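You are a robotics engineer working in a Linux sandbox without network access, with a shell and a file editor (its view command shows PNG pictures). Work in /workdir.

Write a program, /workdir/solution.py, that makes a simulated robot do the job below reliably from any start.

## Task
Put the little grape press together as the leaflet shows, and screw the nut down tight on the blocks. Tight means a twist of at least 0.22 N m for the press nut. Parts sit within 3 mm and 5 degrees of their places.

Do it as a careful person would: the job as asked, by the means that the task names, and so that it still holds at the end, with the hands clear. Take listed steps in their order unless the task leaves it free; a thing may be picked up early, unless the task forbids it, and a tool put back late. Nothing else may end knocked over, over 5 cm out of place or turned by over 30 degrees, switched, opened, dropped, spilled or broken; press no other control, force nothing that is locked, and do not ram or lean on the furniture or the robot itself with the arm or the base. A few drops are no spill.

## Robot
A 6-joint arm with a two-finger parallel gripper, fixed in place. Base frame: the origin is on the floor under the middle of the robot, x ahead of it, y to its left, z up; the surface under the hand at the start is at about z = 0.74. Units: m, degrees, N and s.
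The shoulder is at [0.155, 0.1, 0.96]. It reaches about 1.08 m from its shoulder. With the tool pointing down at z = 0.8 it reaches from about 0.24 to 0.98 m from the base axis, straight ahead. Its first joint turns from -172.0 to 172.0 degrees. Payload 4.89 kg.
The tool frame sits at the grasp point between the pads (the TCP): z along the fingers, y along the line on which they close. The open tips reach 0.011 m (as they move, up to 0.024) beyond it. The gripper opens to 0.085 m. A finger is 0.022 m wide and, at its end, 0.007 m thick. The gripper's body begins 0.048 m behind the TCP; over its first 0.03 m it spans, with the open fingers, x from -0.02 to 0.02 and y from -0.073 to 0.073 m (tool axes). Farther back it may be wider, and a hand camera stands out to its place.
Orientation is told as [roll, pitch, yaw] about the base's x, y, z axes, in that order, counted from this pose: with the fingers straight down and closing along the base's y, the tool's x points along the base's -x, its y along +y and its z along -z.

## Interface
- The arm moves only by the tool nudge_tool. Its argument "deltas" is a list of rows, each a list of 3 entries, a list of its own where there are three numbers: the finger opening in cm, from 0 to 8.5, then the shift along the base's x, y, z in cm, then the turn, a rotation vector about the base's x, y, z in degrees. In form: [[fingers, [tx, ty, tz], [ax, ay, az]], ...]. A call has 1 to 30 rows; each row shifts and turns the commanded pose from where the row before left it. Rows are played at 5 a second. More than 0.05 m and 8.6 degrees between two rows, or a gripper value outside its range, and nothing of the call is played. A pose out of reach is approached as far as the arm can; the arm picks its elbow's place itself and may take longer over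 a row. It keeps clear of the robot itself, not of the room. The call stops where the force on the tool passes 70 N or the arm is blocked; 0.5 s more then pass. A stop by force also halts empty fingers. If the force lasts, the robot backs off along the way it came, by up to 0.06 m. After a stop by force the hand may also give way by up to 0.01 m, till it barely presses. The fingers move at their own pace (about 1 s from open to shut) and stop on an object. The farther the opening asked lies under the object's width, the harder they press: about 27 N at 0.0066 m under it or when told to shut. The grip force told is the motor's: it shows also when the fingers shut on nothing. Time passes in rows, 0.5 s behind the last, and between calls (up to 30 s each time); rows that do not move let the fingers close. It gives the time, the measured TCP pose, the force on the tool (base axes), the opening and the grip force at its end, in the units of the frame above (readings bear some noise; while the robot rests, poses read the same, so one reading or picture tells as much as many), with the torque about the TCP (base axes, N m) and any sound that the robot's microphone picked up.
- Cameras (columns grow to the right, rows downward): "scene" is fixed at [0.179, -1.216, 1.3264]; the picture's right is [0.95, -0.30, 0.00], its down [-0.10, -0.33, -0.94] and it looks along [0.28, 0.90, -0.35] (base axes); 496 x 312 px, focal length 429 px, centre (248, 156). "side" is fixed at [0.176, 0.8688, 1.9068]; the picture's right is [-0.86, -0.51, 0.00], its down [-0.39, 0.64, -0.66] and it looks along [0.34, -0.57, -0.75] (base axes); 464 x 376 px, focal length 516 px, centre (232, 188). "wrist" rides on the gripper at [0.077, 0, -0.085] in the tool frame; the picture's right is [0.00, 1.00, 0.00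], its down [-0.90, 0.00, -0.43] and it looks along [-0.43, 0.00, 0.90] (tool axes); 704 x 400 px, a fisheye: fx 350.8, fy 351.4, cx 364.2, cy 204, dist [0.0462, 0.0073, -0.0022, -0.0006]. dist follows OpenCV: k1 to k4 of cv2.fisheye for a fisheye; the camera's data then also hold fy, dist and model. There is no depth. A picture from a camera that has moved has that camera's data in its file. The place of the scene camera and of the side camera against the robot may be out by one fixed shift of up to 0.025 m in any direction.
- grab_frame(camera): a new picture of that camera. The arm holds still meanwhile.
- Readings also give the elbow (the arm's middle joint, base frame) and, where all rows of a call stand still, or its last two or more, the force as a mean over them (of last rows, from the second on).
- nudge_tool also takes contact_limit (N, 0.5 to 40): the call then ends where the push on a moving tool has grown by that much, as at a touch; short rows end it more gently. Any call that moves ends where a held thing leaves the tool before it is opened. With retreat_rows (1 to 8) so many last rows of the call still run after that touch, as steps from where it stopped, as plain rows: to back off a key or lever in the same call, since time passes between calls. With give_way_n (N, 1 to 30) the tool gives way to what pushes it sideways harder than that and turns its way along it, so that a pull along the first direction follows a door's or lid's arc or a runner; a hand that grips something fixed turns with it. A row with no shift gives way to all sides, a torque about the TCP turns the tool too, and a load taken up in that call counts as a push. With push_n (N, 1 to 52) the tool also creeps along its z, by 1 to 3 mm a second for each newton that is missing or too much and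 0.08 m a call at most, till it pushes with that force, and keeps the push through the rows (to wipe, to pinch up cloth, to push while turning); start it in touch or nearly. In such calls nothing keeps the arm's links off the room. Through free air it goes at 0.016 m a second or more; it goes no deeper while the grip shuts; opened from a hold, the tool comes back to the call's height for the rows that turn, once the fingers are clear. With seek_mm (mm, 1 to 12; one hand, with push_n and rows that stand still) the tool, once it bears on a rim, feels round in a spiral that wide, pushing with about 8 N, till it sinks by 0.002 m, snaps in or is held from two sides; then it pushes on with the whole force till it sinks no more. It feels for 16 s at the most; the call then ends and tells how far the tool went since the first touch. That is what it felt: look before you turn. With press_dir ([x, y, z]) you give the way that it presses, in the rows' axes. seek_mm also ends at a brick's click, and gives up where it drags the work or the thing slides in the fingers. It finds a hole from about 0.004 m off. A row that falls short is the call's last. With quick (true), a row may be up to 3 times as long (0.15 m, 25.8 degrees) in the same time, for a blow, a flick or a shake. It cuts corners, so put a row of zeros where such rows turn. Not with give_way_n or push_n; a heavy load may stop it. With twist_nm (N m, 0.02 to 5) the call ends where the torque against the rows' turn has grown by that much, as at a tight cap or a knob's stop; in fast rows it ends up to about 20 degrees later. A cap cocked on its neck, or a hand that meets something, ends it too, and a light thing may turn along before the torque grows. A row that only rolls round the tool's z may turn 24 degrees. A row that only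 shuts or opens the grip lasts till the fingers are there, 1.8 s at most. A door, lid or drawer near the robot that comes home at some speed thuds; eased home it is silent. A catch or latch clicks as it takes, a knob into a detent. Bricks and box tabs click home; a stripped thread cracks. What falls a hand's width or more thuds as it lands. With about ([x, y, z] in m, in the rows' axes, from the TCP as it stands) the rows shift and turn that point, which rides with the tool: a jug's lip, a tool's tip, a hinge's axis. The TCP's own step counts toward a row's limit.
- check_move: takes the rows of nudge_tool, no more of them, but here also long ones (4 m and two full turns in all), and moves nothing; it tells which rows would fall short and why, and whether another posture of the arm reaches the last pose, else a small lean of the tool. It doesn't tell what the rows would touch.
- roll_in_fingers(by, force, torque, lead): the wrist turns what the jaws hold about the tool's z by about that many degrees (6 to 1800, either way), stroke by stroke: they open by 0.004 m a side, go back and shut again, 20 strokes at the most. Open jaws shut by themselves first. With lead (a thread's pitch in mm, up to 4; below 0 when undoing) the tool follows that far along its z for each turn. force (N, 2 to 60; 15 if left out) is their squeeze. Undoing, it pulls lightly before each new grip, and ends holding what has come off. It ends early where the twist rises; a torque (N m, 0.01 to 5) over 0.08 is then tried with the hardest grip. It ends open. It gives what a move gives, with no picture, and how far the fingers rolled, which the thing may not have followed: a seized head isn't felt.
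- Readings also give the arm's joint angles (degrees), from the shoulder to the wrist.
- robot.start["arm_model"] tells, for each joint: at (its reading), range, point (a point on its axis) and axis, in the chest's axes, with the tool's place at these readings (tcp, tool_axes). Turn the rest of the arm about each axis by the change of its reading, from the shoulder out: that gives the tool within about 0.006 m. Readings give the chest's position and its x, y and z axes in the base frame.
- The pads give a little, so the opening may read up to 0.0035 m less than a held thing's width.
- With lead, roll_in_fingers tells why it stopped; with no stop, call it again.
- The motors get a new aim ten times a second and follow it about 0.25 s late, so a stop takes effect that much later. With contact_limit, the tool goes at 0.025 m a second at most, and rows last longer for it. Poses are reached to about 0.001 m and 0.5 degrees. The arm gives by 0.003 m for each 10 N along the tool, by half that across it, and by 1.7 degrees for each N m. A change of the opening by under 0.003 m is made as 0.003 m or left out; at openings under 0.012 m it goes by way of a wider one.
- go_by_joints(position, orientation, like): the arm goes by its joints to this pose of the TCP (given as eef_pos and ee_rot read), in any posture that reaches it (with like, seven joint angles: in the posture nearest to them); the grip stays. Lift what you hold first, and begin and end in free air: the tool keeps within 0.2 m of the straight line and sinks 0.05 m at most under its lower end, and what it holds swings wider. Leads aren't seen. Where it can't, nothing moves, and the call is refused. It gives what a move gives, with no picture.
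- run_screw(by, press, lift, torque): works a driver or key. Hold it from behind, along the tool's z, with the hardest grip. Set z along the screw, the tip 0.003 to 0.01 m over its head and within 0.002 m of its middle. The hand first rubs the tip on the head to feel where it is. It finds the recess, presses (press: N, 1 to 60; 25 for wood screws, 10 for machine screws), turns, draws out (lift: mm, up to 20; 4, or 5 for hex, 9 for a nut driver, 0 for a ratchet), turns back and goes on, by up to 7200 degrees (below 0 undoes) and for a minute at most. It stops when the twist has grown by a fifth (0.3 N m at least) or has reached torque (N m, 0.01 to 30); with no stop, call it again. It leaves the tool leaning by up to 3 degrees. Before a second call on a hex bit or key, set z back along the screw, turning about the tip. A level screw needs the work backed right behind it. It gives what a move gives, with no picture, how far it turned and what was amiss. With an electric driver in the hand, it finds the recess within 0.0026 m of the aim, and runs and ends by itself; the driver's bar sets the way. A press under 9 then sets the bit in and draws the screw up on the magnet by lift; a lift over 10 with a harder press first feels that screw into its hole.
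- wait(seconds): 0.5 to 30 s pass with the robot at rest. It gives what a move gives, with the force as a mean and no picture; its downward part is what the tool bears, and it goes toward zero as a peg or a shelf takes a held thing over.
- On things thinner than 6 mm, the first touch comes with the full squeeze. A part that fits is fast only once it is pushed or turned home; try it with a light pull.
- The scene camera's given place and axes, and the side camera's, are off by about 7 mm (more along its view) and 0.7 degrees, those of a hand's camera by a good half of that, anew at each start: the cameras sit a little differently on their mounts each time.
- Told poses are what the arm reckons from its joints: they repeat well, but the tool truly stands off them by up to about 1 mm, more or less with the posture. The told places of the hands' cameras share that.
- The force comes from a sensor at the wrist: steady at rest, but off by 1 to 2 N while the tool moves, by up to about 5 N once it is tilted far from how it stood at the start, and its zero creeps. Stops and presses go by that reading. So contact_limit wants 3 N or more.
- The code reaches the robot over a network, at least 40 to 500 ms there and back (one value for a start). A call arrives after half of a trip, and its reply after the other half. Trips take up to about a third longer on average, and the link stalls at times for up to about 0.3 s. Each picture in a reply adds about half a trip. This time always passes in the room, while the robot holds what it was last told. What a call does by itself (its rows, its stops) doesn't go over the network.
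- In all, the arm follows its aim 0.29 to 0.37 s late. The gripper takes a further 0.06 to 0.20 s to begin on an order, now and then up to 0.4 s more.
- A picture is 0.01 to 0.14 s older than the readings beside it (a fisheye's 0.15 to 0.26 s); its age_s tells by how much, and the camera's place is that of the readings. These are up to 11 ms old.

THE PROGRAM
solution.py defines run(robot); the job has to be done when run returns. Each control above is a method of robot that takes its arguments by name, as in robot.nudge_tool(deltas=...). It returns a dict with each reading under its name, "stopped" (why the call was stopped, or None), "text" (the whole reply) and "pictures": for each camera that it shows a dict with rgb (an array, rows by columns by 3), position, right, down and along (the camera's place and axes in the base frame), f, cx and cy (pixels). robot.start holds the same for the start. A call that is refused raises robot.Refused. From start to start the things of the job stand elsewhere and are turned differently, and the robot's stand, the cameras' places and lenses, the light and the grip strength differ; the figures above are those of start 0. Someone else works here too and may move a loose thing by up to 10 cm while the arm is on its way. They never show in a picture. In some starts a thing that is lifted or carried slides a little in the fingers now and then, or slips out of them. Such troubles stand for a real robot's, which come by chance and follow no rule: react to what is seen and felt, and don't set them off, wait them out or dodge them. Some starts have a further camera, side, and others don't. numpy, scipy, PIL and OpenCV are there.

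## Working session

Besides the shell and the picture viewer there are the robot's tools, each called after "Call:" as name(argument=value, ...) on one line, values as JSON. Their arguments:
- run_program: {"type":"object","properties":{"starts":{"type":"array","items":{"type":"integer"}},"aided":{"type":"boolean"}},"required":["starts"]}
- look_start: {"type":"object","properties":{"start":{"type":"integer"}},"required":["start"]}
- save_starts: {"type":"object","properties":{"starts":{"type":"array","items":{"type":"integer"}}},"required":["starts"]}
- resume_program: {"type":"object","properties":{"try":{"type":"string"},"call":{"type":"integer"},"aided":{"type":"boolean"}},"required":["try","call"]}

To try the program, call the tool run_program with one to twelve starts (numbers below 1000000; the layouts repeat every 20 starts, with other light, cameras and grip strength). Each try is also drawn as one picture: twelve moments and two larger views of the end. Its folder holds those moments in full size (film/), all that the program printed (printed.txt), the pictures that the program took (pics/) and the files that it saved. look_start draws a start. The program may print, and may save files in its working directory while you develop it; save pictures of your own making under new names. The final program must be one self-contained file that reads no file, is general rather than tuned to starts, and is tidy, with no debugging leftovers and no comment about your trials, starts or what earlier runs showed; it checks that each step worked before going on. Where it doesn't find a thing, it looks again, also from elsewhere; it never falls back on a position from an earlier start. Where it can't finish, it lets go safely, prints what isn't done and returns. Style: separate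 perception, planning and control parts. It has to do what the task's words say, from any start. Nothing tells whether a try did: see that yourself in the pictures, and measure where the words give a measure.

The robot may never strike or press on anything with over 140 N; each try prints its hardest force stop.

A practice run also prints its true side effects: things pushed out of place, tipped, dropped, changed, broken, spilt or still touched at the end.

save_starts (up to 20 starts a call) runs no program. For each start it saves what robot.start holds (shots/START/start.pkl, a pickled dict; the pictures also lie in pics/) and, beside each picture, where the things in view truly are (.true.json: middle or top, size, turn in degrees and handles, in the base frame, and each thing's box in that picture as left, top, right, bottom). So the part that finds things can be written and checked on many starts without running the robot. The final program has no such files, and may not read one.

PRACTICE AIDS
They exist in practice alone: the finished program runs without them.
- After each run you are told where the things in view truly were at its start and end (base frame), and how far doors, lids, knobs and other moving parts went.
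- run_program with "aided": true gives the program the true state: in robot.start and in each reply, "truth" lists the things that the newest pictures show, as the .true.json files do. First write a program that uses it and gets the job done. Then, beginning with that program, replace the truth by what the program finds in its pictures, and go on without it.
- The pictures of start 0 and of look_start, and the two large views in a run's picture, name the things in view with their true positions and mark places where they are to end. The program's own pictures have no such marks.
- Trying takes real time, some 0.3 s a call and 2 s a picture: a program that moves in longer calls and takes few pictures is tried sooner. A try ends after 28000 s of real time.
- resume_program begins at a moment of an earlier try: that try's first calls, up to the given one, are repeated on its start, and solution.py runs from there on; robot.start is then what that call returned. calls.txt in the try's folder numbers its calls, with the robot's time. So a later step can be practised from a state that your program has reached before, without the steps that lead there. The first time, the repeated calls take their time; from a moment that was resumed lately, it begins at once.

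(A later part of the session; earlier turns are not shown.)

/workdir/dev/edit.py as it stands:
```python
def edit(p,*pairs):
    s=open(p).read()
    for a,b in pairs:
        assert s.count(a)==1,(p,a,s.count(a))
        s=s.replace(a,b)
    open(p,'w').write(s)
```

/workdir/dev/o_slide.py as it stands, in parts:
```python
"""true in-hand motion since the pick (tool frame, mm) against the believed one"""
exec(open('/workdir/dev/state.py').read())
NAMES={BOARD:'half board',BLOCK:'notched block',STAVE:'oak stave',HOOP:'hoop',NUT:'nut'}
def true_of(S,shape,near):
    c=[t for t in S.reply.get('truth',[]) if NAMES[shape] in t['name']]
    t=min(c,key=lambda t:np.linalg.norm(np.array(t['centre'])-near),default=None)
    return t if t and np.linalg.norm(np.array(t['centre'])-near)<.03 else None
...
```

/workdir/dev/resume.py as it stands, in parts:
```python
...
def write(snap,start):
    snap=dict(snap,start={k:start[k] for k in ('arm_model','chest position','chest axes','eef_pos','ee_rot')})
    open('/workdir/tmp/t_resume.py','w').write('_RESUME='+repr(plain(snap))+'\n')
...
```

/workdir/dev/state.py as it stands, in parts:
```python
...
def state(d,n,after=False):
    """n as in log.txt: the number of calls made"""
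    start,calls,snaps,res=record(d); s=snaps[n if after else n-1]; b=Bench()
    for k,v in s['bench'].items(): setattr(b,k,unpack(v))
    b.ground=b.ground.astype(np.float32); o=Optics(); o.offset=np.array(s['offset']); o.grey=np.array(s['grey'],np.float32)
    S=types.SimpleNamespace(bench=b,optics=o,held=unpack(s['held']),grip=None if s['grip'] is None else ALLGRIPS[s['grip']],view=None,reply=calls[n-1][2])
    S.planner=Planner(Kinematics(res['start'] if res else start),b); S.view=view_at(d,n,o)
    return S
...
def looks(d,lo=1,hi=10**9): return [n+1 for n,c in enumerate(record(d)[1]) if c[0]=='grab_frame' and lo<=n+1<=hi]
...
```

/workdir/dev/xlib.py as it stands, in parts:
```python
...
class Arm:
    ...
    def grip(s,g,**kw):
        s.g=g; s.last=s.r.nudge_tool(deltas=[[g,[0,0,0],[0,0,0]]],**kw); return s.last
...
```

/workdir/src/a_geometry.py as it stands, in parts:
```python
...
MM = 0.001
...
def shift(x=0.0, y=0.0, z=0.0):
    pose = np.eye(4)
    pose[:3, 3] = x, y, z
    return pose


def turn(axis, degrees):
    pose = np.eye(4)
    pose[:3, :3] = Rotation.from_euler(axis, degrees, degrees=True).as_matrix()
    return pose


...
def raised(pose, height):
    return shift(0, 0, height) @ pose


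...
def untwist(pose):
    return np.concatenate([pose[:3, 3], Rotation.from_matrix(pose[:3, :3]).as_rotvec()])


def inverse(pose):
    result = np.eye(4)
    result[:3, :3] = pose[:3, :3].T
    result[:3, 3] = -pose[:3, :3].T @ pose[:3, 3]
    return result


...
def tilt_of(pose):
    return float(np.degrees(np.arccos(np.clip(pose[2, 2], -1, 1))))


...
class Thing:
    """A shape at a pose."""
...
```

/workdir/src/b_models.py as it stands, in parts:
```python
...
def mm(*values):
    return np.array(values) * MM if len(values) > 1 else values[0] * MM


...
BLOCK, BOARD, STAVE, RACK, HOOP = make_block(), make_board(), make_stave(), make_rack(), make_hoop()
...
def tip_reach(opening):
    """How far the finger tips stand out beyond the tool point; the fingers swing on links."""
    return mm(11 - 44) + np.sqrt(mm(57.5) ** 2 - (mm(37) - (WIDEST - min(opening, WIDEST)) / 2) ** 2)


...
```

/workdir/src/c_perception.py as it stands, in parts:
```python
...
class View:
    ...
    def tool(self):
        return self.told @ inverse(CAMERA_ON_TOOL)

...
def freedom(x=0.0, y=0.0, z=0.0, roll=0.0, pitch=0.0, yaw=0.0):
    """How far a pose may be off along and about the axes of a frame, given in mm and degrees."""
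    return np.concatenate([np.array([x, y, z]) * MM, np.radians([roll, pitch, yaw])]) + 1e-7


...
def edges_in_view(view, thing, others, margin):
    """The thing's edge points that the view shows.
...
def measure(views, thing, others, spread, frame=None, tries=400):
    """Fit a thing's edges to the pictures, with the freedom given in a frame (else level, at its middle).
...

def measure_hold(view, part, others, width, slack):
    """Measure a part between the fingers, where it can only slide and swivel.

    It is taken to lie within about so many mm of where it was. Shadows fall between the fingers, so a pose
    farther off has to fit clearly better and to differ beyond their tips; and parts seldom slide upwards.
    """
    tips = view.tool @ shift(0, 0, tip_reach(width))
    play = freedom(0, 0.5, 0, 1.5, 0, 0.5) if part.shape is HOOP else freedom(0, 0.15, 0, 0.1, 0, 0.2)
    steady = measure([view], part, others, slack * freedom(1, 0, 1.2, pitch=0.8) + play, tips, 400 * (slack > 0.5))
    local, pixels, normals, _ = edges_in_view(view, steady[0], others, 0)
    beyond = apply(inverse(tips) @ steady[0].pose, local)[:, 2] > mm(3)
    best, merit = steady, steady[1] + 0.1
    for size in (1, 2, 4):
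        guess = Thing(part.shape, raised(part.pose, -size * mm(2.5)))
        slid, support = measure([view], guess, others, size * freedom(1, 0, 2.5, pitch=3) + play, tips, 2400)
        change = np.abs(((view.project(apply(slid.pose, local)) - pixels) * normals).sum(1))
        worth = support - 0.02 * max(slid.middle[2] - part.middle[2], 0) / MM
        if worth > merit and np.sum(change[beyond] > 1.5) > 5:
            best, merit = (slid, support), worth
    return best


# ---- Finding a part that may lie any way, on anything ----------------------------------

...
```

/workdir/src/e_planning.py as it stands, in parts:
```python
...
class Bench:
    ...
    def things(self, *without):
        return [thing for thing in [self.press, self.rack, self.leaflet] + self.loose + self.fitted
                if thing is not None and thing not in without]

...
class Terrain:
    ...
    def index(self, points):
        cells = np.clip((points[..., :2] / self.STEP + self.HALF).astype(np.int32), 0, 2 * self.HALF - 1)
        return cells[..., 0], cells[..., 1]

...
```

View /workdir/tmp/v.png

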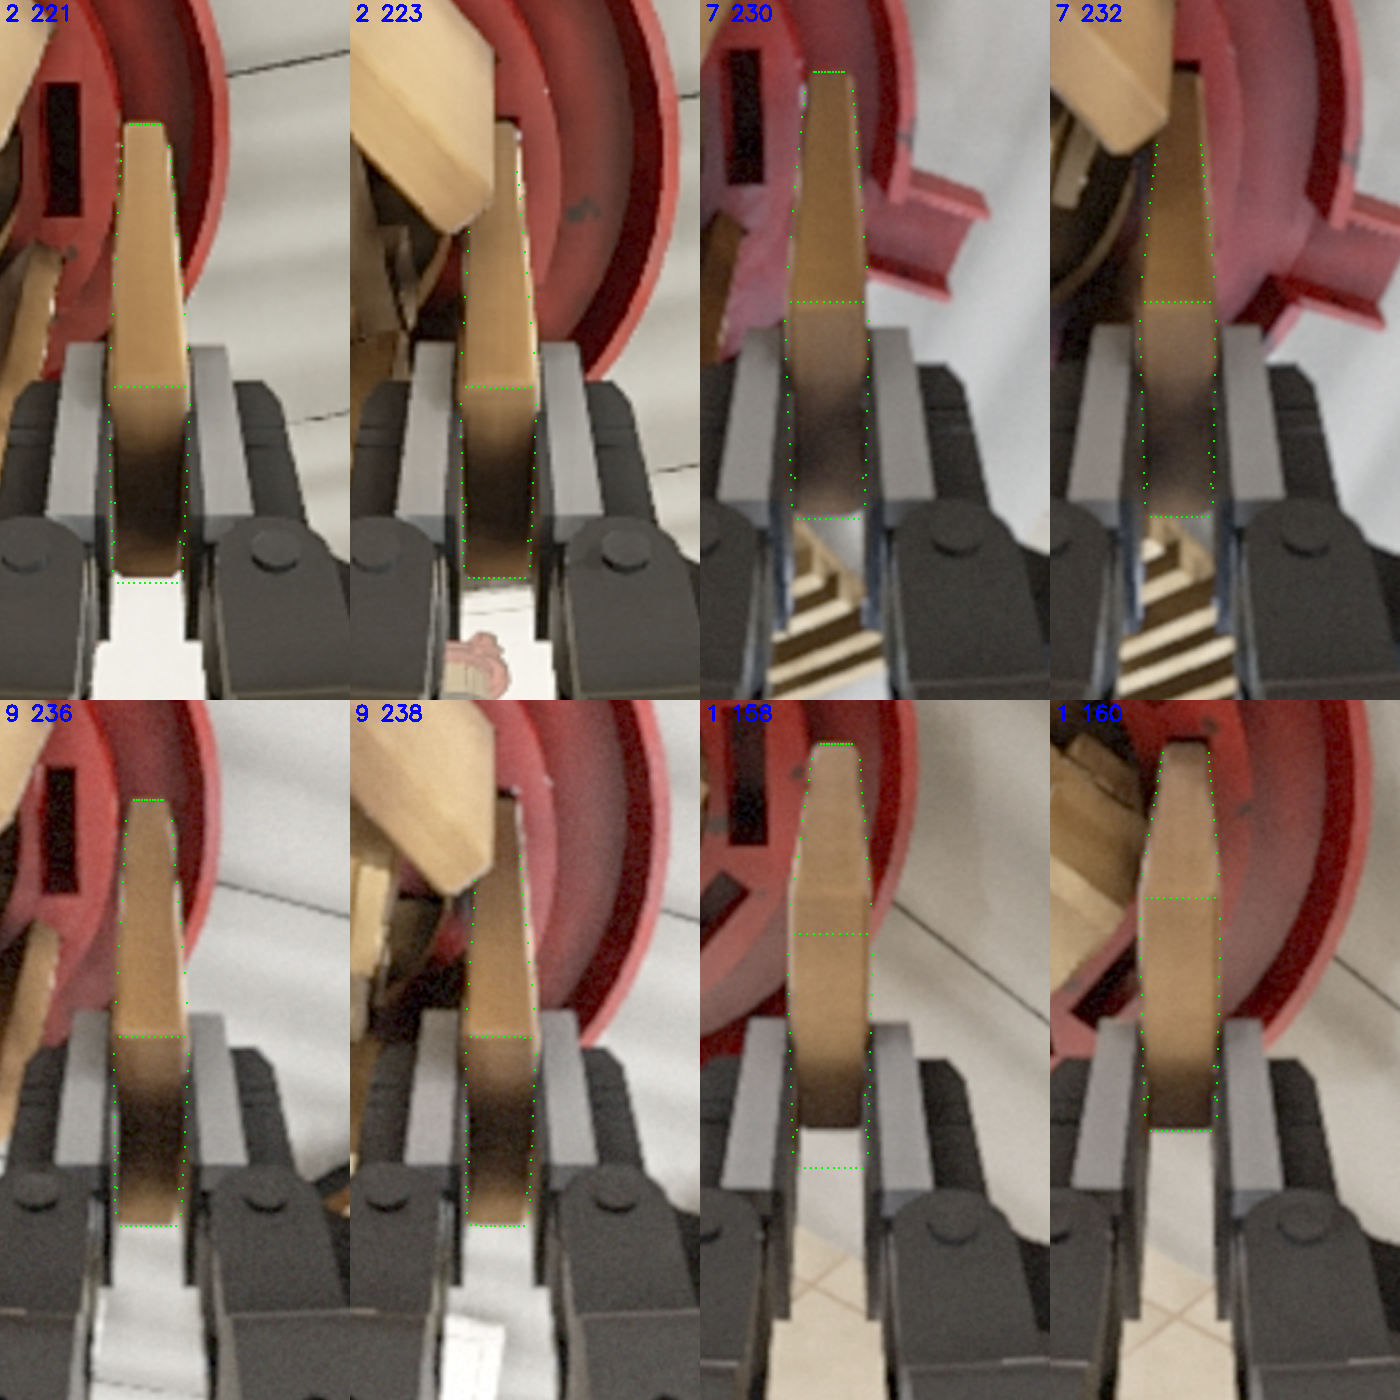

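```bash
cd /workdir && cat > tmp/e1.py <<'EOF'
import sys; sys.path.insert(0,'/workdir/dev')
from edit import edit
s=open('/workdir/src/c_perception.py').read()
a=s.index('def measure_hold('); b=s.index('# ---- Finding a part that may lie any way')
s=s[:a]+'''def measure_hold(view, part, others, width, slack):
    """Measure a part between the fingers. It lies within about so many mm of where it was, or has slid.

    A slide goes downwards and swivels the part about the pads; the less it is like that, the better it has to fit.
    """
    pads = view.tool @ shift(0, 0, tip_reach(width) - mm(8))
    frame = pads @ turn("y", np.degrees(np.arctan2(-pads[2, 0], -pads[2, 2])))
    play = freedom(0, 0.5, 0, 1.5, 0, 0.5) if part.shape is HOOP else freedom(0, 0.15, 0, 0.1, 0, 0.2)
    fits = [measure([view], part, others, slack * freedom(1, 0, 1.2, pitch=0.8) + play, frame, 400 * (slack > 0.5))]
    for size in (1, 2, 4):
        guess = Thing(part.shape, frame @ shift(0, 0, size * mm(2)) @ inverse(frame) @ part.pose)
        fits.append(measure([view], guess, others, freedom(0.7, 0, 2 * size, pitch=2.5 * size) + play, frame, 2400))
    shown = np.array([len(edges_in_view(view, fit, others, 0)[0]) for fit, _ in fits])
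    slides = np.array([untwist(inverse(frame) @ fit.pose @ inverse(part.pose) @ frame) for fit, _ in fits])
    sideways, down, swivel = slides[:, 0] / MM, slides[:, 2] / MM, np.degrees(slides[:, 4])
    oddness = 0.02 * (np.abs(sideways) + np.maximum(-down, 0)) + 0.004 * (np.abs(down) + np.abs(swivel))
    merit = np.array([support for _, support in fits]) * shown / max(shown.max(), 1) - oddness
    merit[0] += 0.02
    return fits[merit.argmax()]


'''+s[b:]
open('/workdir/src/c_perception.py','w').write(s)
EOF
python3 tmp/e1.py
cat > dev/o_hold.py <<'EOF'
"""in-hand fits on recorded pictures: from the prior of the pick, and from priors as before a made-up slide"""
exec(open('/workdir/dev/o_slide.py').read().split("if __name__")[0])
def cases(d):
    prior=None; k=0
    for n in looks(d):
        S=state(d,n)
        if not S.held: prior=None; k=0; continue
        prior=prior or S.held; k+=1
        if k<=2: yield n,k,S,Thing(prior.shape,S.view.tool@prior.pose)
def one(d):
    rng=np.random.default_rng(0); rows=[]
    for n,k,S,part in cases(d):
        v=S.view; pads=v.tool@shift(0,0,tip_reach(S.grip.width)-.008); O=S.bench.things()
        if k==2: part=Thing(part.shape,v.tool@last)
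        ref,sup=measure_hold(v,part,O,S.grip.width,1.0 if k==1 else 0.3); last=inverse(v.tool)@ref.pose
        e=untwist(inverse(part.pose)@ref.pose); t=true_of(S,part.shape,part.middle)
        moved=np.linalg.norm(ref.middle-part.middle)*1e3; ang=np.degrees(np.linalg.norm(e[3:]))
        te=(ref.middle-t['centre'])*1e3 if t and part.shape is not BOARD else np.zeros(3)
        if moved>2.5 or ang>1.5 or t and abs(t['tilt']-tilt_of(ref.pose))>2 or np.abs(te).max()>3.5:
            print(d,n,k,part.shape.name,'sup %.2f moved %.1f %.1f° | vs truth'%(sup,moved,ang),np.round(te,1),'tilt',t and t['tilt'],'%.1f'%tilt_of(ref.pose),flush=True)
        dz,dp=rng.uniform(2.5,7),rng.uniform(-6,6)
        wrong=Thing(part.shape,raised(pads@turn('y',dp)@inverse(pads)@ref.pose,dz*MM))
        f,s=measure_hold(v,wrong,O,S.grip.width,1.0 if k==1 else 0.3); e=untwist(inverse(ref.pose)@f.pose)
        rows.append((part.shape.name,k,np.hypot(e[0],e[1])*1e3,e[2]*1e3,np.degrees(np.linalg.norm(e[3:])),d,n,dz,dp))
    return rows
if __name__=='__main__':
    import multiprocessing as mp
    rows=sum(mp.Pool(2).map(one,sys.argv[1:],1),[])
    for name in dict.fromkeys(r[0] for r in rows):
        for k in (1,2):
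            R=np.array([r[2:5] for r in rows if r[:2]==(name,k)])
            print(name,k,len(R),'good',int(np.sum((R[:,0]<1.5)&(abs(R[:,1])<2)&(R[:,2]<2))),'fair',int(np.sum((R[:,0]<3)&(abs(R[:,1])<6)&(R[:,2]<3))),'median',np.round(np.median(abs(R),0),1),'max',np.round(abs(R).max(0),1))
    pickle.dump(rows,open('/workdir/tmp/hold_rows.pkl','wb'))
EOF
time OMP_NUM_THREADS=1 python3 dev/o_hold.py 021_start2 021_start5 021_start7 021_start8 021_start9 019_start0 019_start1 019_start3 019_start6 018_start3
```

```text
021_start2 223 2 stave sup 0.82 moved 2.0 3.0° | vs truth [-1.9  2.6  0.3] tilt 0 2.3
021_start2 290 1 stave sup 0.88 moved 2.7 0.9° | vs truth [ 0.1 -0.6 -1.4] tilt 0 0.5
021_start5 270 1 hoop sup 0.80 moved 2.7 0.6° | vs truth [0. 0. 0.] tilt None 0.5
021_start7 46 2 half board sup 0.73 moved 1.9 2.7° | vs truth [0. 0. 0.] tilt 3 2.6
021_start7 59 1 half board sup 0.75 moved 2.6 3.1° | vs truth [0. 0. 0.] tilt 4 3.4
021_start7 230 1 stave sup 0.85 moved 3.3 0.2° | vs truth [ 0.3  0.1 -0.3] tilt 1 0.1
021_start8 271 1 hoop sup 0.84 moved 3.2 1.0° | vs truth [0. 0. 0.] tilt None 0.9
019_start0 76 1 half board sup 0.78 moved 1.6 2.2° | vs truth [0. 0. 0.] tilt 3 2.3
021_start9 119 1 block sup 0.67 moved 3.7 2.7° | vs truth [-0.8 -0.1  0.5] tilt 5 2.5
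021_start9 121 2 block sup 0.72 moved 0.5 2.2° | vs truth [-0.6  0.1 -0. ] tilt 5 4.7
021_start9 192 1 stave sup 0.80 moved 1.3 2.0° | vs truth [0.3 0.2 0.1] tilt 2 2.1
019_start0 203 1 stave sup 0.69 moved 2.2 2.1° | vs truth [ 0.8 -0.5 -0.8] tilt 2 2.2
021_start9 380 1 hoop sup 0.35 moved 7.4 5.2° | vs truth [0. 0. 0.] tilt None 5.2
021_start9 382 2 hoop sup 0.71 moved 5.8 4.8° | vs truth [0. 0. 0.] tilt None 4.5
019_start0 315 1 nut sup 0.70 moved 3.5 0.2° | vs truth [0. 0. 0.] tilt None 0.6
021_start9 394 1 nut sup 0.74 moved 3.5 0.1° | vs truth [0. 0. 0.] tilt None 0.3
019_start1 158 1 stave sup 0.92 moved 6.9 3.1° | vs truth [ 0.1 -0.1 -1.1] tilt 4 3.1
019_start1 304 1 stave sup 0.83 moved 4.8 0.0° | vs truth [-0.2 -0.1 -0.4] tilt 1 0.2
019_start1 425 2 stave sup 0.82 moved 1.6 1.7° | vs truth [-1.6  0.6 -0. ] tilt 0 1.8
019_start6 250 2 stave sup 0.70 moved 2.1 2.4° | vs truth [ 2.6  0.3 -3. ] tilt 0 2.3
half board 1 20 good 20 fair 20 median [0.  0.1 0.1] max [0.5 1.5 1. ]
half board 2 20 good 20 fair 20 median [0.1 0.1 0.2] max [0.6 1.4 1.5]
block 1 40 good 35 fair 36 median [0.2 0.1 0.2] max [2.8 3.7 5.9]
block 2 40 good 36 fair 37 median [0.1 0.1 0.2] max [1.8 0.6 4.3]
stave 1 93 good 92 fair 92 median [0.1 0.2 0. ] max [7.2 1.3 6.6]
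stave 2 93 good 89 fair 91 median [0.1 0.2 0.1] max [8.1 3.8 5.4]
hoop 1 9 good 8 fair 8 median [0.1 0.1 0.1] max [2.2 5.5 5.1]
hoop 2 9 good 9 fair 9 median [0.1 0.1 0.1] max [0.2 0.4 0.5]
nut 1 11 good 11 fair 11 median [0.  0.1 0.1] max [0.2 0.4 0.5]
nut 2 11 good 11 fair 11 median [0.  0.  0.1] max [0.2 0.2 0.5]
real	2m48.949s
user	5m17.807s
sys	0m9.417s
```

```bash
cd /workdir && wc -l src/* dev/* && cat src/a_geometry.py src/b_models.py
```

```text
   271 src/a_geometry.py
   235 src/b_models.py
   600 src/c_perception.py
   100 src/d_kinematics.py
   375 src/e_planning.py
   119 src/f_arm.py
   437 src/g_task.py
     5 dev/build.py
     6 dev/edit.py
    33 dev/geo.py
    13 dev/lay.py
    32 dev/load.py
   149 dev/meas.py
    15 dev/mont.py
    24 dev/o_detect.py
    33 dev/o_hold.py
    57 dev/o_pads.py
    24 dev/o_plan.py
    22 dev/o_slide.py
    14 dev/ortho.py
    41 dev/replay.py
    13 dev/resume.py
    13 dev/slips.py
    29 dev/state.py
    40 dev/t_gather.py
    54 dev/t_log.py
    17 dev/t_probe.py
     3 dev/tr.sh
    33 dev/xlib.py
  2807 total
"""Assemble the little grape press as its leaflet shows and screw the nut down.

The file has five parts: geometry, models of the parts, perception, planning and control.
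Lengths are in metres and angles in degrees unless a name says otherwise.
"""
import collections
import contextlib
import functools
import itertools

import cv2
import numpy as np
from scipy import ndimage
from scipy.spatial.transform import Rotation

MM = 0.001


# ======================================================================================
# Geometry
# ======================================================================================

def shift(x=0.0, y=0.0, z=0.0):
    pose = np.eye(4)
    pose[:3, 3] = x, y, z
    return pose


def turn(axis, degrees):
    pose = np.eye(4)
    pose[:3, :3] = Rotation.from_euler(axis, degrees, degrees=True).as_matrix()
    return pose


def upright(x, y, z, yaw=0.0):
    return shift(x, y, z) @ turn("z", yaw)


def raised(pose, height):
    return shift(0, 0, height) @ pose


def twist(vectors):
    """The pose for three shifts and a rotation vector in radians; or the poses for many of them."""
    vectors = np.asarray(vectors, float)
    poses = np.tile(np.eye(4), (*vectors.shape[:-1], 1, 1))
    poses[..., :3, :3], poses[..., :3, 3] = Rotation.from_rotvec(vectors[..., 3:]).as_matrix(), vectors[..., :3]
    return poses


def untwist(pose):
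    return np.concatenate([pose[:3, 3], Rotation.from_matrix(pose[:3, :3]).as_rotvec()])


def inverse(pose):
    result = np.eye(4)
    result[:3, :3] = pose[:3, :3].T
    result[:3, 3] = -pose[:3, :3].T @ pose[:3, 3]
    return result


def blend(first, second, fraction):
    return first @ twist(fraction * untwist(inverse(first) @ second))


def apply(pose, points):
    return np.asarray(points, float) @ pose[:3, :3].T + pose[:3, 3]


def apply_each(poses, points):
    """The points under each of many poses."""
    return points @ poses[:, :3, :3].transpose(0, 2, 1) + poses[:, None, :3, 3]


def about(point, pose):
    """The same turn, made about a point."""
    return shift(*point) @ pose @ shift(*-np.asarray(point))


def unit(vectors):
    return vectors / (np.linalg.norm(vectors, axis=-1, keepdims=True) + 1e-12)


def wrap(degrees, period=360.0):
    return (degrees + period / 2) % period - period / 2


def yaw_of(pose):
    return float(np.degrees(np.arctan2(pose[1, 0], pose[0, 0])))


def tilt_of(pose):
    return float(np.degrees(np.arccos(np.clip(pose[2, 2], -1, 1))))


def gap(first, second):
    """Distance and angle between two poses."""
    difference = untwist(inverse(first) @ second)
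    return float(np.linalg.norm(difference[:3])), float(np.degrees(np.linalg.norm(difference[3:])))


class Solid:
    """A box in its own frame, which may be turned down to a cylinder and bored along its z."""

    def __init__(self, low, high, colour, frame=None, outer=None, inner=None):
        self.low, self.high = np.array(low, float), np.array(high, float)
        self.colour, self.outer, self.inner = colour, outer, inner
        self.frame = np.eye(4) if frame is None else frame
        self.into = inverse(self.frame)

    @staticmethod
    def _within_radius(eye, rays, radius):
        a = rays[:, 0] ** 2 + rays[:, 1] ** 2 + 1e-15
        b = rays[:, :2] @ eye[:2]
        square = b * b - a * (eye[:2] @ eye[:2] - radius * radius)
        root = np.sqrt(np.maximum(square, 0))
        return np.where(square > 0, (-b - root) / a, np.inf), np.where(square > 0, (-b + root) / a, -np.inf)

    def hit(self, eye, rays, grow=0.0):
        """How far each ray from the eye goes till it enters the solid (inf if it misses)."""
        eye, rays = apply(self.into, eye), rays @ self.into[:3, :3].T
        slope = 1.0 / np.where(np.abs(rays) < 1e-12, 1e-12, rays)
        first, second = (self.low - grow - eye) * slope, (self.high + grow - eye) * slope
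        enter, leave = np.minimum(first, second).max(1), np.maximum(first, second).min(1)
        if self.outer:
            near, far = self._within_radius(eye, rays, self.outer + grow)
            enter, leave = np.maximum(enter, near), np.minimum(leave, far)
        if self.inner:
            near, far = self._within_radius(eye, rays, self.inner - grow)
            enter = np.where((enter > near) & (enter < far), far, enter)
        return np.where((enter < leave) & (enter > 0), enter, np.inf)

    def distance(self, points):
        """Signed distance of points from the solid (a lower bound near rounded corners)."""
        points = apply(self.into, points)
        beyond = np.maximum(self.low - points, points - self.high)
        if self.outer:
            radius = np.hypot(points[:, 0], points[:, 1])
            radial = np.maximum(radius - self.outer, (self.inner or -1.0) - radius)
            beyond = np.stack([np.maximum(radial, beyond[:, :2].max(1)), beyond[:, 2]], 1)
        return np.linalg.norm(np.maximum(beyond, 0), axis=1) + np.minimum(beyond.max(1), 0)

    def skin(self, spacing):
        """Points on and just under the surface, about that far apart."""
        axes = [np.linspace(low, high, int(np.ceil((high - low) / spacing)) + 1) for low, high in zip(self.low, self.high)]
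        points = np.stack(np.meshgrid(*axes), -1).reshape(-1, 3)
        if self.outer:
            radius = np.hypot(points[:, 0], points[:, 1]) + 1e-9
            wanted = np.clip(radius, self.inner or 0.0, self.outer)
            points[:, :2] *= (wanted / radius)[:, None]
            points = points[np.abs(wanted - radius) < spacing]
        points = apply(self.frame, points)
        return points[self.distance(points) > -0.5 * spacing]


class Shape:
    """A rigid thing: solids that hide and collide, and points along the edges that pictures show."""

    SPACING = 2.0 * MM

    def __init__(self, name):
        self.name = name
        self.solids, self.balls = [], []
        self.points, self.tangents = np.zeros((0, 3)), np.zeros((0, 3))

    def box(self, low, high, colour, frame=None):
        self.solids.append(Solid(low, high, colour, frame))

    def tube(self, outer, bottom, top, colour, inner=None, frame=None):
        self.solids.append(Solid((-outer, -outer, bottom), (outer, outer, top), colour, frame, outer, inner))

    def _add(self, points, tangents, frame):
        frame = np.eye(4) if frame is None else frame
        self.points = np.vstack([self.points, apply(frame, points)])
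        self.tangents = np.vstack([self.tangents, tangents @ frame[:3, :3].T])

    def line(self, start, end, frame=None, count=None):
        start, end = np.array(start, float), np.array(end, float)
        length = np.linalg.norm(end - start)
        count = count or max(1, int(round(length / self.SPACING - 1.03)))
        along = ((np.arange(count) + 1) / (count + 1))[:, None]
        self._add(start + along * (end - start), np.tile((end - start) / length, (count, 1)), frame)

    def loop(self, corners, frame=None, count=None):
        for start, end in zip(corners, list(corners[1:]) + [corners[0]]):
            self.line(start, end, frame, count)

    def rectangle(self, half_x, half_y, z, frame=None, count=None):
        self.loop([(-half_x, -half_y, z), (half_x, -half_y, z), (half_x, half_y, z), (-half_x, half_y, z)], frame, count)

    def arc(self, radius, z, count, start=0.0, end=360.0):
        angle = np.radians(start + (np.arange(count) + 0.5) / count * (end - start))
        cos, sin = np.cos(angle), np.sin(angle)
        self._add(np.stack([radius * cos, radius * sin, np.full(count, z)], 1),
                  np.stack([-sin, cos, np.zeros(count)], 1), None)

    def include(self, other, frame):
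        for solid in other.solids:
            self.solids.append(Solid(solid.low, solid.high, solid.colour, frame @ solid.frame, solid.outer, solid.inner))
        self._add(other.points, other.tangents, frame)

    def edges(self, eye):
        """Edge points and their directions, with the outlines of balls as seen from the eye."""
        points, tangents = [self.points], [self.tangents]
        angle = np.linspace(0, 2 * np.pi, 16, endpoint=False)[:, None]
        for centre, radius in self.balls:
            sight = unit(centre - eye)
            across = unit(np.cross(sight, (1.0, 0.013, 0.0)))
            spokes = np.cos(angle) * across + np.sin(angle) * np.cross(sight, across)
            points.append(centre + radius * spokes)
            tangents.append(np.cross(sight, spokes))
        return np.vstack(points), np.vstack(tangents)

    @functools.lru_cache(maxsize=None)
    def skin(self, spacing, colour=None):
        return np.vstack([solid.skin(spacing) for solid in self.solids if colour in (None, solid.colour)])

    def distance(self, points):
        return np.min([solid.distance(points) for solid in self.solids], axis=0)

    @functools.lru_cache(maxsize=None)
    def layer(self, low, high, count):
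        """So many points, spread at random, whose signed distance from the shape lies between two bounds."""
        middle, radius = self.ball
        points = middle + (radius + high) * np.random.default_rng(0).uniform(-1, 1, (60000, 3))
        distance = self.distance(points)
        return points[(low < distance) & (distance < high)][:count]

    def ball(self):
        """The middle and the radius of a ball round the whole shape."""
        corners = np.vstack([apply(solid.frame, list(itertools.product(*zip(solid.low, solid.high))))
                             for solid in self.solids])
        middle = (corners.min(0) + corners.max(0)) / 2
        return middle, float(np.linalg.norm(corners - middle, axis=1).max())

    @property
    def colour(self):
        return self.solids[0].colour


class Thing:
    """A shape at a pose."""

    def __init__(self, shape, pose):
        self.shape, self.pose = shape, np.array(pose)

    @property
    def middle(self):
        return apply(self.pose, self.shape.ball[0])

    def distance(self, points):
        return self.shape.distance(apply(inverse(self.pose), points))

    def skin(self, spacing):
        return apply(self.pose, self.shape.skin(spacing))


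def cast(things, eye, rays, grow=0.0):
    """Follow rays into a set of things: the distance to the first hit and the colour met there."""
    depth, colour = np.full(len(rays), np.inf), np.zeros(len(rays), int)
    for thing in things:
        aside = np.linalg.norm(np.cross(rays, thing.middle - eye), axis=1)
        near = np.flatnonzero(aside < thing.shape.ball[1] + 2 * abs(grow))
        into = inverse(thing.pose)
        local_eye, local_rays = apply(into, eye), rays[near] @ into[:3, :3].T
        for solid in thing.shape.solids if len(near) else ():
            reach = solid.hit(local_eye, local_rays, grow)
            nearer = reach < depth[near]
            depth[near[nearer]], colour[near[nearer]] = reach[nearer], solid.colour
    return depth, colour


# ======================================================================================
# Models of the parts and of the hand, each in a frame at the middle of its underside
# ======================================================================================

WOOD, RED, STEEL, BLACK, PAPER = 1, 2, 3, 4, 5


def mm(*values):
    return np.array(values) * MM if len(values) > 1 else values[0] * MM


NOTCH_INNER, NOTCH_OUTER, NOTCH_DEPTH = mm(17.5, 38.4, 3.0)
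BAR_HALF_WIDTH, BAR_OFFSET = mm(9.0, 28.0)
BLOCK_HALF_LENGTH, BLOCK_HEIGHT, BOARD_HEIGHT = mm(43.0, 38.0, 36.0)
STAVE_HALF_WIDTH, STAVE_HALF_THICKNESS, STAVE_HEIGHT = mm(18.0, 5.0, 100.0)
HOOP_INNER, HOOP_OUTER, HOOP_BAND, HOOP_HEIGHT = mm(61.7, 79.0, 15.5, 26.0)
NUT_HUB, NUT_HEIGHT = mm(15.5, 36.0)
PRESS_FLOOR, PRESS_RING, STACK_TOP, SPINDLE_TOP = mm(45.0, 65.0, 145.0, 173.0)
SLOTS = [turn("z", 40 * k) @ shift(0, mm(65)) for k in range(9)]
RACK_FLOOR = mm(8.0)
RACK_PLACES = [shift(mm(52) * i, mm(45) * j, RACK_FLOOR) for i in (-1, 0, 1) for j in (-1, 0, 1)]


def notched_top(half_length, height):
    """The outline of a bar's top with its two notches, from one end to the other."""
    low = height - NOTCH_DEPTH
    half = [(-half_length, height), (-NOTCH_OUTER, height), (-NOTCH_OUTER, low), (-NOTCH_INNER, low),
            (-NOTCH_INNER, height)]
    return half + [(-x, z) for x, z in half[::-1]]


def add_bar(shape, outline, y, half_length, height, underside):
    """Add a notched bar that lies along x."""
    near, far = y - BAR_HALF_WIDTH, y + BAR_HALF_WIDTH
    for side in (near, far):
        shape.loop([(x, side, z) for x, z in outline])
    for x, z in outline:
        shape.line((x, near, z), (x, far, z))
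    shape.box((-half_length, near, underside), (half_length, far, height - NOTCH_DEPTH), WOOD)
    for start, end in ((-half_length, -NOTCH_OUTER), (-NOTCH_INNER, NOTCH_INNER), (NOTCH_OUTER, half_length)):
        shape.box((start, near, 0), (end, far, height), WOOD)


def make_block():
    shape = Shape("block")
    top = notched_top(BLOCK_HALF_LENGTH, BLOCK_HEIGHT)
    outline = top + [(x, BLOCK_HEIGHT - z) for x, z in top[::-1]]
    add_bar(shape, outline, 0.0, BLOCK_HALF_LENGTH, BLOCK_HEIGHT, NOTCH_DEPTH)
    return shape


def make_board():
    shape = Shape("half board")
    radius, flat, plate, half_length = mm(54.4, 7.6, 11.4, 40.0)
    outline = [(-half_length, plate)] + notched_top(half_length, BOARD_HEIGHT) + [(half_length, plate)]
    add_bar(shape, outline, BAR_OFFSET, half_length, BOARD_HEIGHT, 0.0)
    shape.solids.append(Solid((-radius, flat, 0), (radius, radius, plate), WOOD, outer=radius))
    corner, angle = np.sqrt(radius ** 2 - flat ** 2), np.degrees(np.arcsin(flat / radius))
    for z in (0.0, plate):
        shape.arc(radius, z, 70, angle, 180 - angle)
        shape.line((-corner, flat, z), (corner, flat, z))
    for x in (-corner, corner):
        shape.line((x, flat, 0), (x, flat, plate))
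    return shape


def make_stave():
    """Its edges are bevelled and its foot is tapered. The short edges get as many points as the long ones."""
    shape = Shape("stave")
    x, y, taper = STAVE_HALF_WIDTH, STAVE_HALF_THICKNESS, mm(6)
    shape.box((-x, -y, taper), (x, y, STAVE_HEIGHT), WOOD)
    shape.box((mm(1) - x, mm(1) - y, 0), (x - mm(1), y - mm(1), taper), WOOD)
    shape.rectangle(x - mm(0.9), y - mm(0.1), STAVE_HEIGHT - mm(0.05), count=12)
    shape.rectangle(x - mm(0.6), y - mm(1), 0.0, count=12)
    for corner in itertools.product((mm(0.8) - x, x - mm(0.8)), (mm(0.1) - y, y - mm(0.1))):
        shape.line((*corner, taper), (*corner, STAVE_HEIGHT), count=10)
    return shape


def make_rack():
    shape = Shape("rack")
    shape.box(mm(-88, -62, 0), mm(88, 62, 8), WOOD)
    for row, side in itertools.product((-45, 0, 45), (-10, 10)):
        shape.box(mm(-85, row + side - 4, 0), mm(85, row + side + 4, 26), WOOD)
        shape.rectangle(*mm(85, 4, 26), shift(0, mm(row + side)))
    return shape


def make_full_rack():
    shape = Shape("rack of staves")
    shape.include(RACK, np.eye(4))
    for place in RACK_PLACES:
        shape.include(STAVE, place)
    return shape


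def make_hoop():
    shape = Shape("hoop")
    shape.tube(HOOP_OUTER, HOOP_BAND, HOOP_HEIGHT, WOOD, HOOP_INNER)
    shape.tube(HOOP_OUTER, 0.0, HOOP_BAND, BLACK, mm(75))
    for radius, z in itertools.product((HOOP_INNER, HOOP_OUTER), (HOOP_BAND, HOOP_HEIGHT)):
        shape.arc(radius, z, 120)
    for radius in (mm(75), HOOP_OUTER):
        shape.arc(radius, 0.0, 120)
    return shape


def make_nut():
    shape = Shape("nut")
    flange, thickness, bore, reach, level, rod, ball = mm(36.0, 6.0, 6.2, 48.0, 27.0, 4.0, 7.5)
    shape.tube(flange, 0.0, thickness, RED)
    shape.tube(NUT_HUB, 0.0, NUT_HEIGHT, RED)
    shape.tube(rod, -reach, reach, RED, frame=shift(0, 0, level) @ turn("y", 90))
    for radius, z, count in ((flange, 0.0, 60), (flange, thickness, 60), (NUT_HUB, thickness, 30),
                             (NUT_HUB, NUT_HEIGHT, 40), (bore, NUT_HEIGHT, 20)):
        shape.arc(radius, z, count)
    for x in (-reach, reach):
        shape.balls.append((np.array([x, 0, level]), ball))
        shape.tube(0.75 * ball, level - 0.65 * ball, level + 0.65 * ball, RED, frame=shift(x))
    return shape


def make_handle():
    """The nut with no edges but those of its balls, which alone tell how it is turned."""
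    shape = Shape("nut")
    shape.solids, shape.balls = NUT.solids, NUT.balls
    return shape


def make_press():
    shape = Shape("press")
    inner, outer, pan_inner, pan_outer, rim, base, rib, rib_top = mm(55.3, 80, 105, 109, 61, 30, 6.6, 53)
    shape.tube(pan_outer, base, PRESS_FLOOR, RED)
    shape.tube(pan_outer, base, rim, RED, pan_inner)
    shape.tube(outer, base, PRESS_RING, RED, inner)
    shape.box((-inner, -rib, base), (inner, rib, rib_top), RED)
    shape.box(mm(-18, -135, 36), mm(18, -105, 58), RED)
    shape.tube(mm(6), PRESS_FLOOR, SPINDLE_TOP, STEEL)
    for slot in SLOTS:
        shape.rectangle(*mm(18.4, 5.35), PRESS_RING, slot)
    for radius, z, count in ((inner, PRESS_RING, 100), (outer, PRESS_RING, 100), (inner, PRESS_FLOOR, 40)):
        shape.arc(radius, z, count)
    for radius in (pan_inner, pan_outer):
        shape.arc(radius, rim, 120, -78, 258)
    for y in (-rib, rib):
        shape.line((mm(-53), y, rib_top), (mm(53), y, rib_top))
    return shape


def make_leaflet():
    """Its frame is at the middle of its lower edge, with y pointing to its back."""
    shape = Shape("leaflet")
    shape.box(mm(-218, 0, 0), mm(218, 12, 305), PAPER, turn("x", -27))
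    return shape


BLOCK, BOARD, STAVE, RACK, HOOP = make_block(), make_board(), make_stave(), make_rack(), make_hoop()
FULL_RACK, NUT, PRESS, LEAFLET = make_full_rack(), make_nut(), make_press(), make_leaflet()
HANDLE = make_handle()

PARTS = [BOARD] * 2 + [BLOCK] * 4 + [STAVE] * 9 + [HOOP, NUT]

# Turns after which a part is the same.
SAME = {
    BOARD: [np.eye(4)],
    BLOCK: [np.eye(4)] + [about(BLOCK.ball[0], turn(axis, 180)) for axis in "zxy"],
    STAVE: [np.eye(4), turn("z", 180)],
    HOOP: [turn("z", angle) for angle in range(0, 360, 30)],
    NUT: [np.eye(4), turn("z", 180)],
}


def resting(shape, orientation):
    """The pose in which a shape, so turned, touches the level z = 0 with its middle over the origin."""
    x, y, _ = apply(orientation, shape.ball[0])
    return shift(-x, -y, -apply(orientation, shape.skin(mm(3)))[:, 2].min()) @ orientation


# The ways in which a part is likeliest to lie after a fall.
LIES = {
    BOARD: [np.eye(4), turn("x", 180), turn("x", 115), turn("x", -125)],
    BLOCK: [np.eye(4), turn("x", 90), turn("y", 90)],
    STAVE: [np.eye(4), turn("x", 90), turn("y", 90)],
    HOOP: [np.eye(4), turn("x", 180)],
    NUT: [np.eye(4), turn("x", 124), turn("y", 60)],
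}

# The ways in which a part is set down to be gripped anew. A block on its side comes upright by way of its end.
STANDS = {shape: [np.eye(4)] for shape in LIES} | {BLOCK: [np.eye(4), turn("y", 90)]}

WIDEST = mm(85.0)
CAMERA_ON_TOOL = shift(0.077, 0, -0.0838) @ turn("y", -25.537) @ turn("z", 90)


def tip_reach(opening):
    """How far the finger tips stand out beyond the tool point; the fingers swing on links."""
    return mm(11 - 44) + np.sqrt(mm(57.5) ** 2 - (mm(37) - (WIDEST - min(opening, WIDEST)) / 2) ** 2)


@functools.lru_cache(maxsize=None)
def make_hand(millimetres):
    """The gripper and its camera in the tool frame, at an opening."""
    shape, half, tip = Shape("hand"), millimetres / 2, tip_reach(mm(millimetres)) / MM
    for fingers_side in (np.eye(4), turn("z", 180)):
        shape.box(mm(-11, half, tip - 37.5), mm(11, half + 7.5, tip), BLACK, fingers_side)
        shape.box(mm(-8, half + 1, tip - 16), mm(8, half + 11, tip - 5), BLACK, fingers_side)
        shape.box(mm(-8.5, half + 1, tip - 37.5), mm(8.5, half + 13, tip - 16), BLACK, fingers_side)
        shape.box(mm(-14, half + 1, tip - 55), mm(14, min(half + 33, 73), tip - 35), BLACK, fingers_side)
    shape.box(mm(-20, -half / 2 - 52, -78), mm(20, half / 2 + 52, -40), BLACK)
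    shape.box(mm(-24, -45, -105), mm(24, 45, -78), BLACK)
    shape.tube(mm(40), mm(-190), mm(-100), BLACK)
    shape.tube(mm(60), mm(-300), mm(-170), BLACK)
    shape.box(mm(-57, -20, -132), mm(-25, 20, -86), BLACK)
    shape.box(mm(38, -16, -135), mm(100, 16, -86), BLACK)
    return shape


def make_pads(opening):
    """The edges of the wide open fingers that stand out in every picture: light plates and dark rubber."""
    shape, half = Shape("pads"), opening / 2 / MM
    for side in (1, -1):
        rubber, plate, back = side * half, side * (half + 1.56), side * (half + 6.8)
        shape.line(mm(11, plate, -26.3), mm(11, plate, 10.5), count=16)
        shape.line(mm(11, back, -26.3), mm(11, back, -4), count=10)
        shape.line(mm(11, plate, -26.3), mm(11, back, -26.3), count=5)
        shape.line(mm(-10.6, rubber, -20), mm(-10.6, rubber, 10.95), count=12)
        shape.line(mm(-9, rubber, 10.95), mm(9, rubber, 10.95), count=10)
    shape.tube(mm(40), mm(-190), mm(-150), BLACK)
    return shape


def hand_at(tool, opening):
    return Thing(make_hand(int(round(opening / MM))), tool)
```

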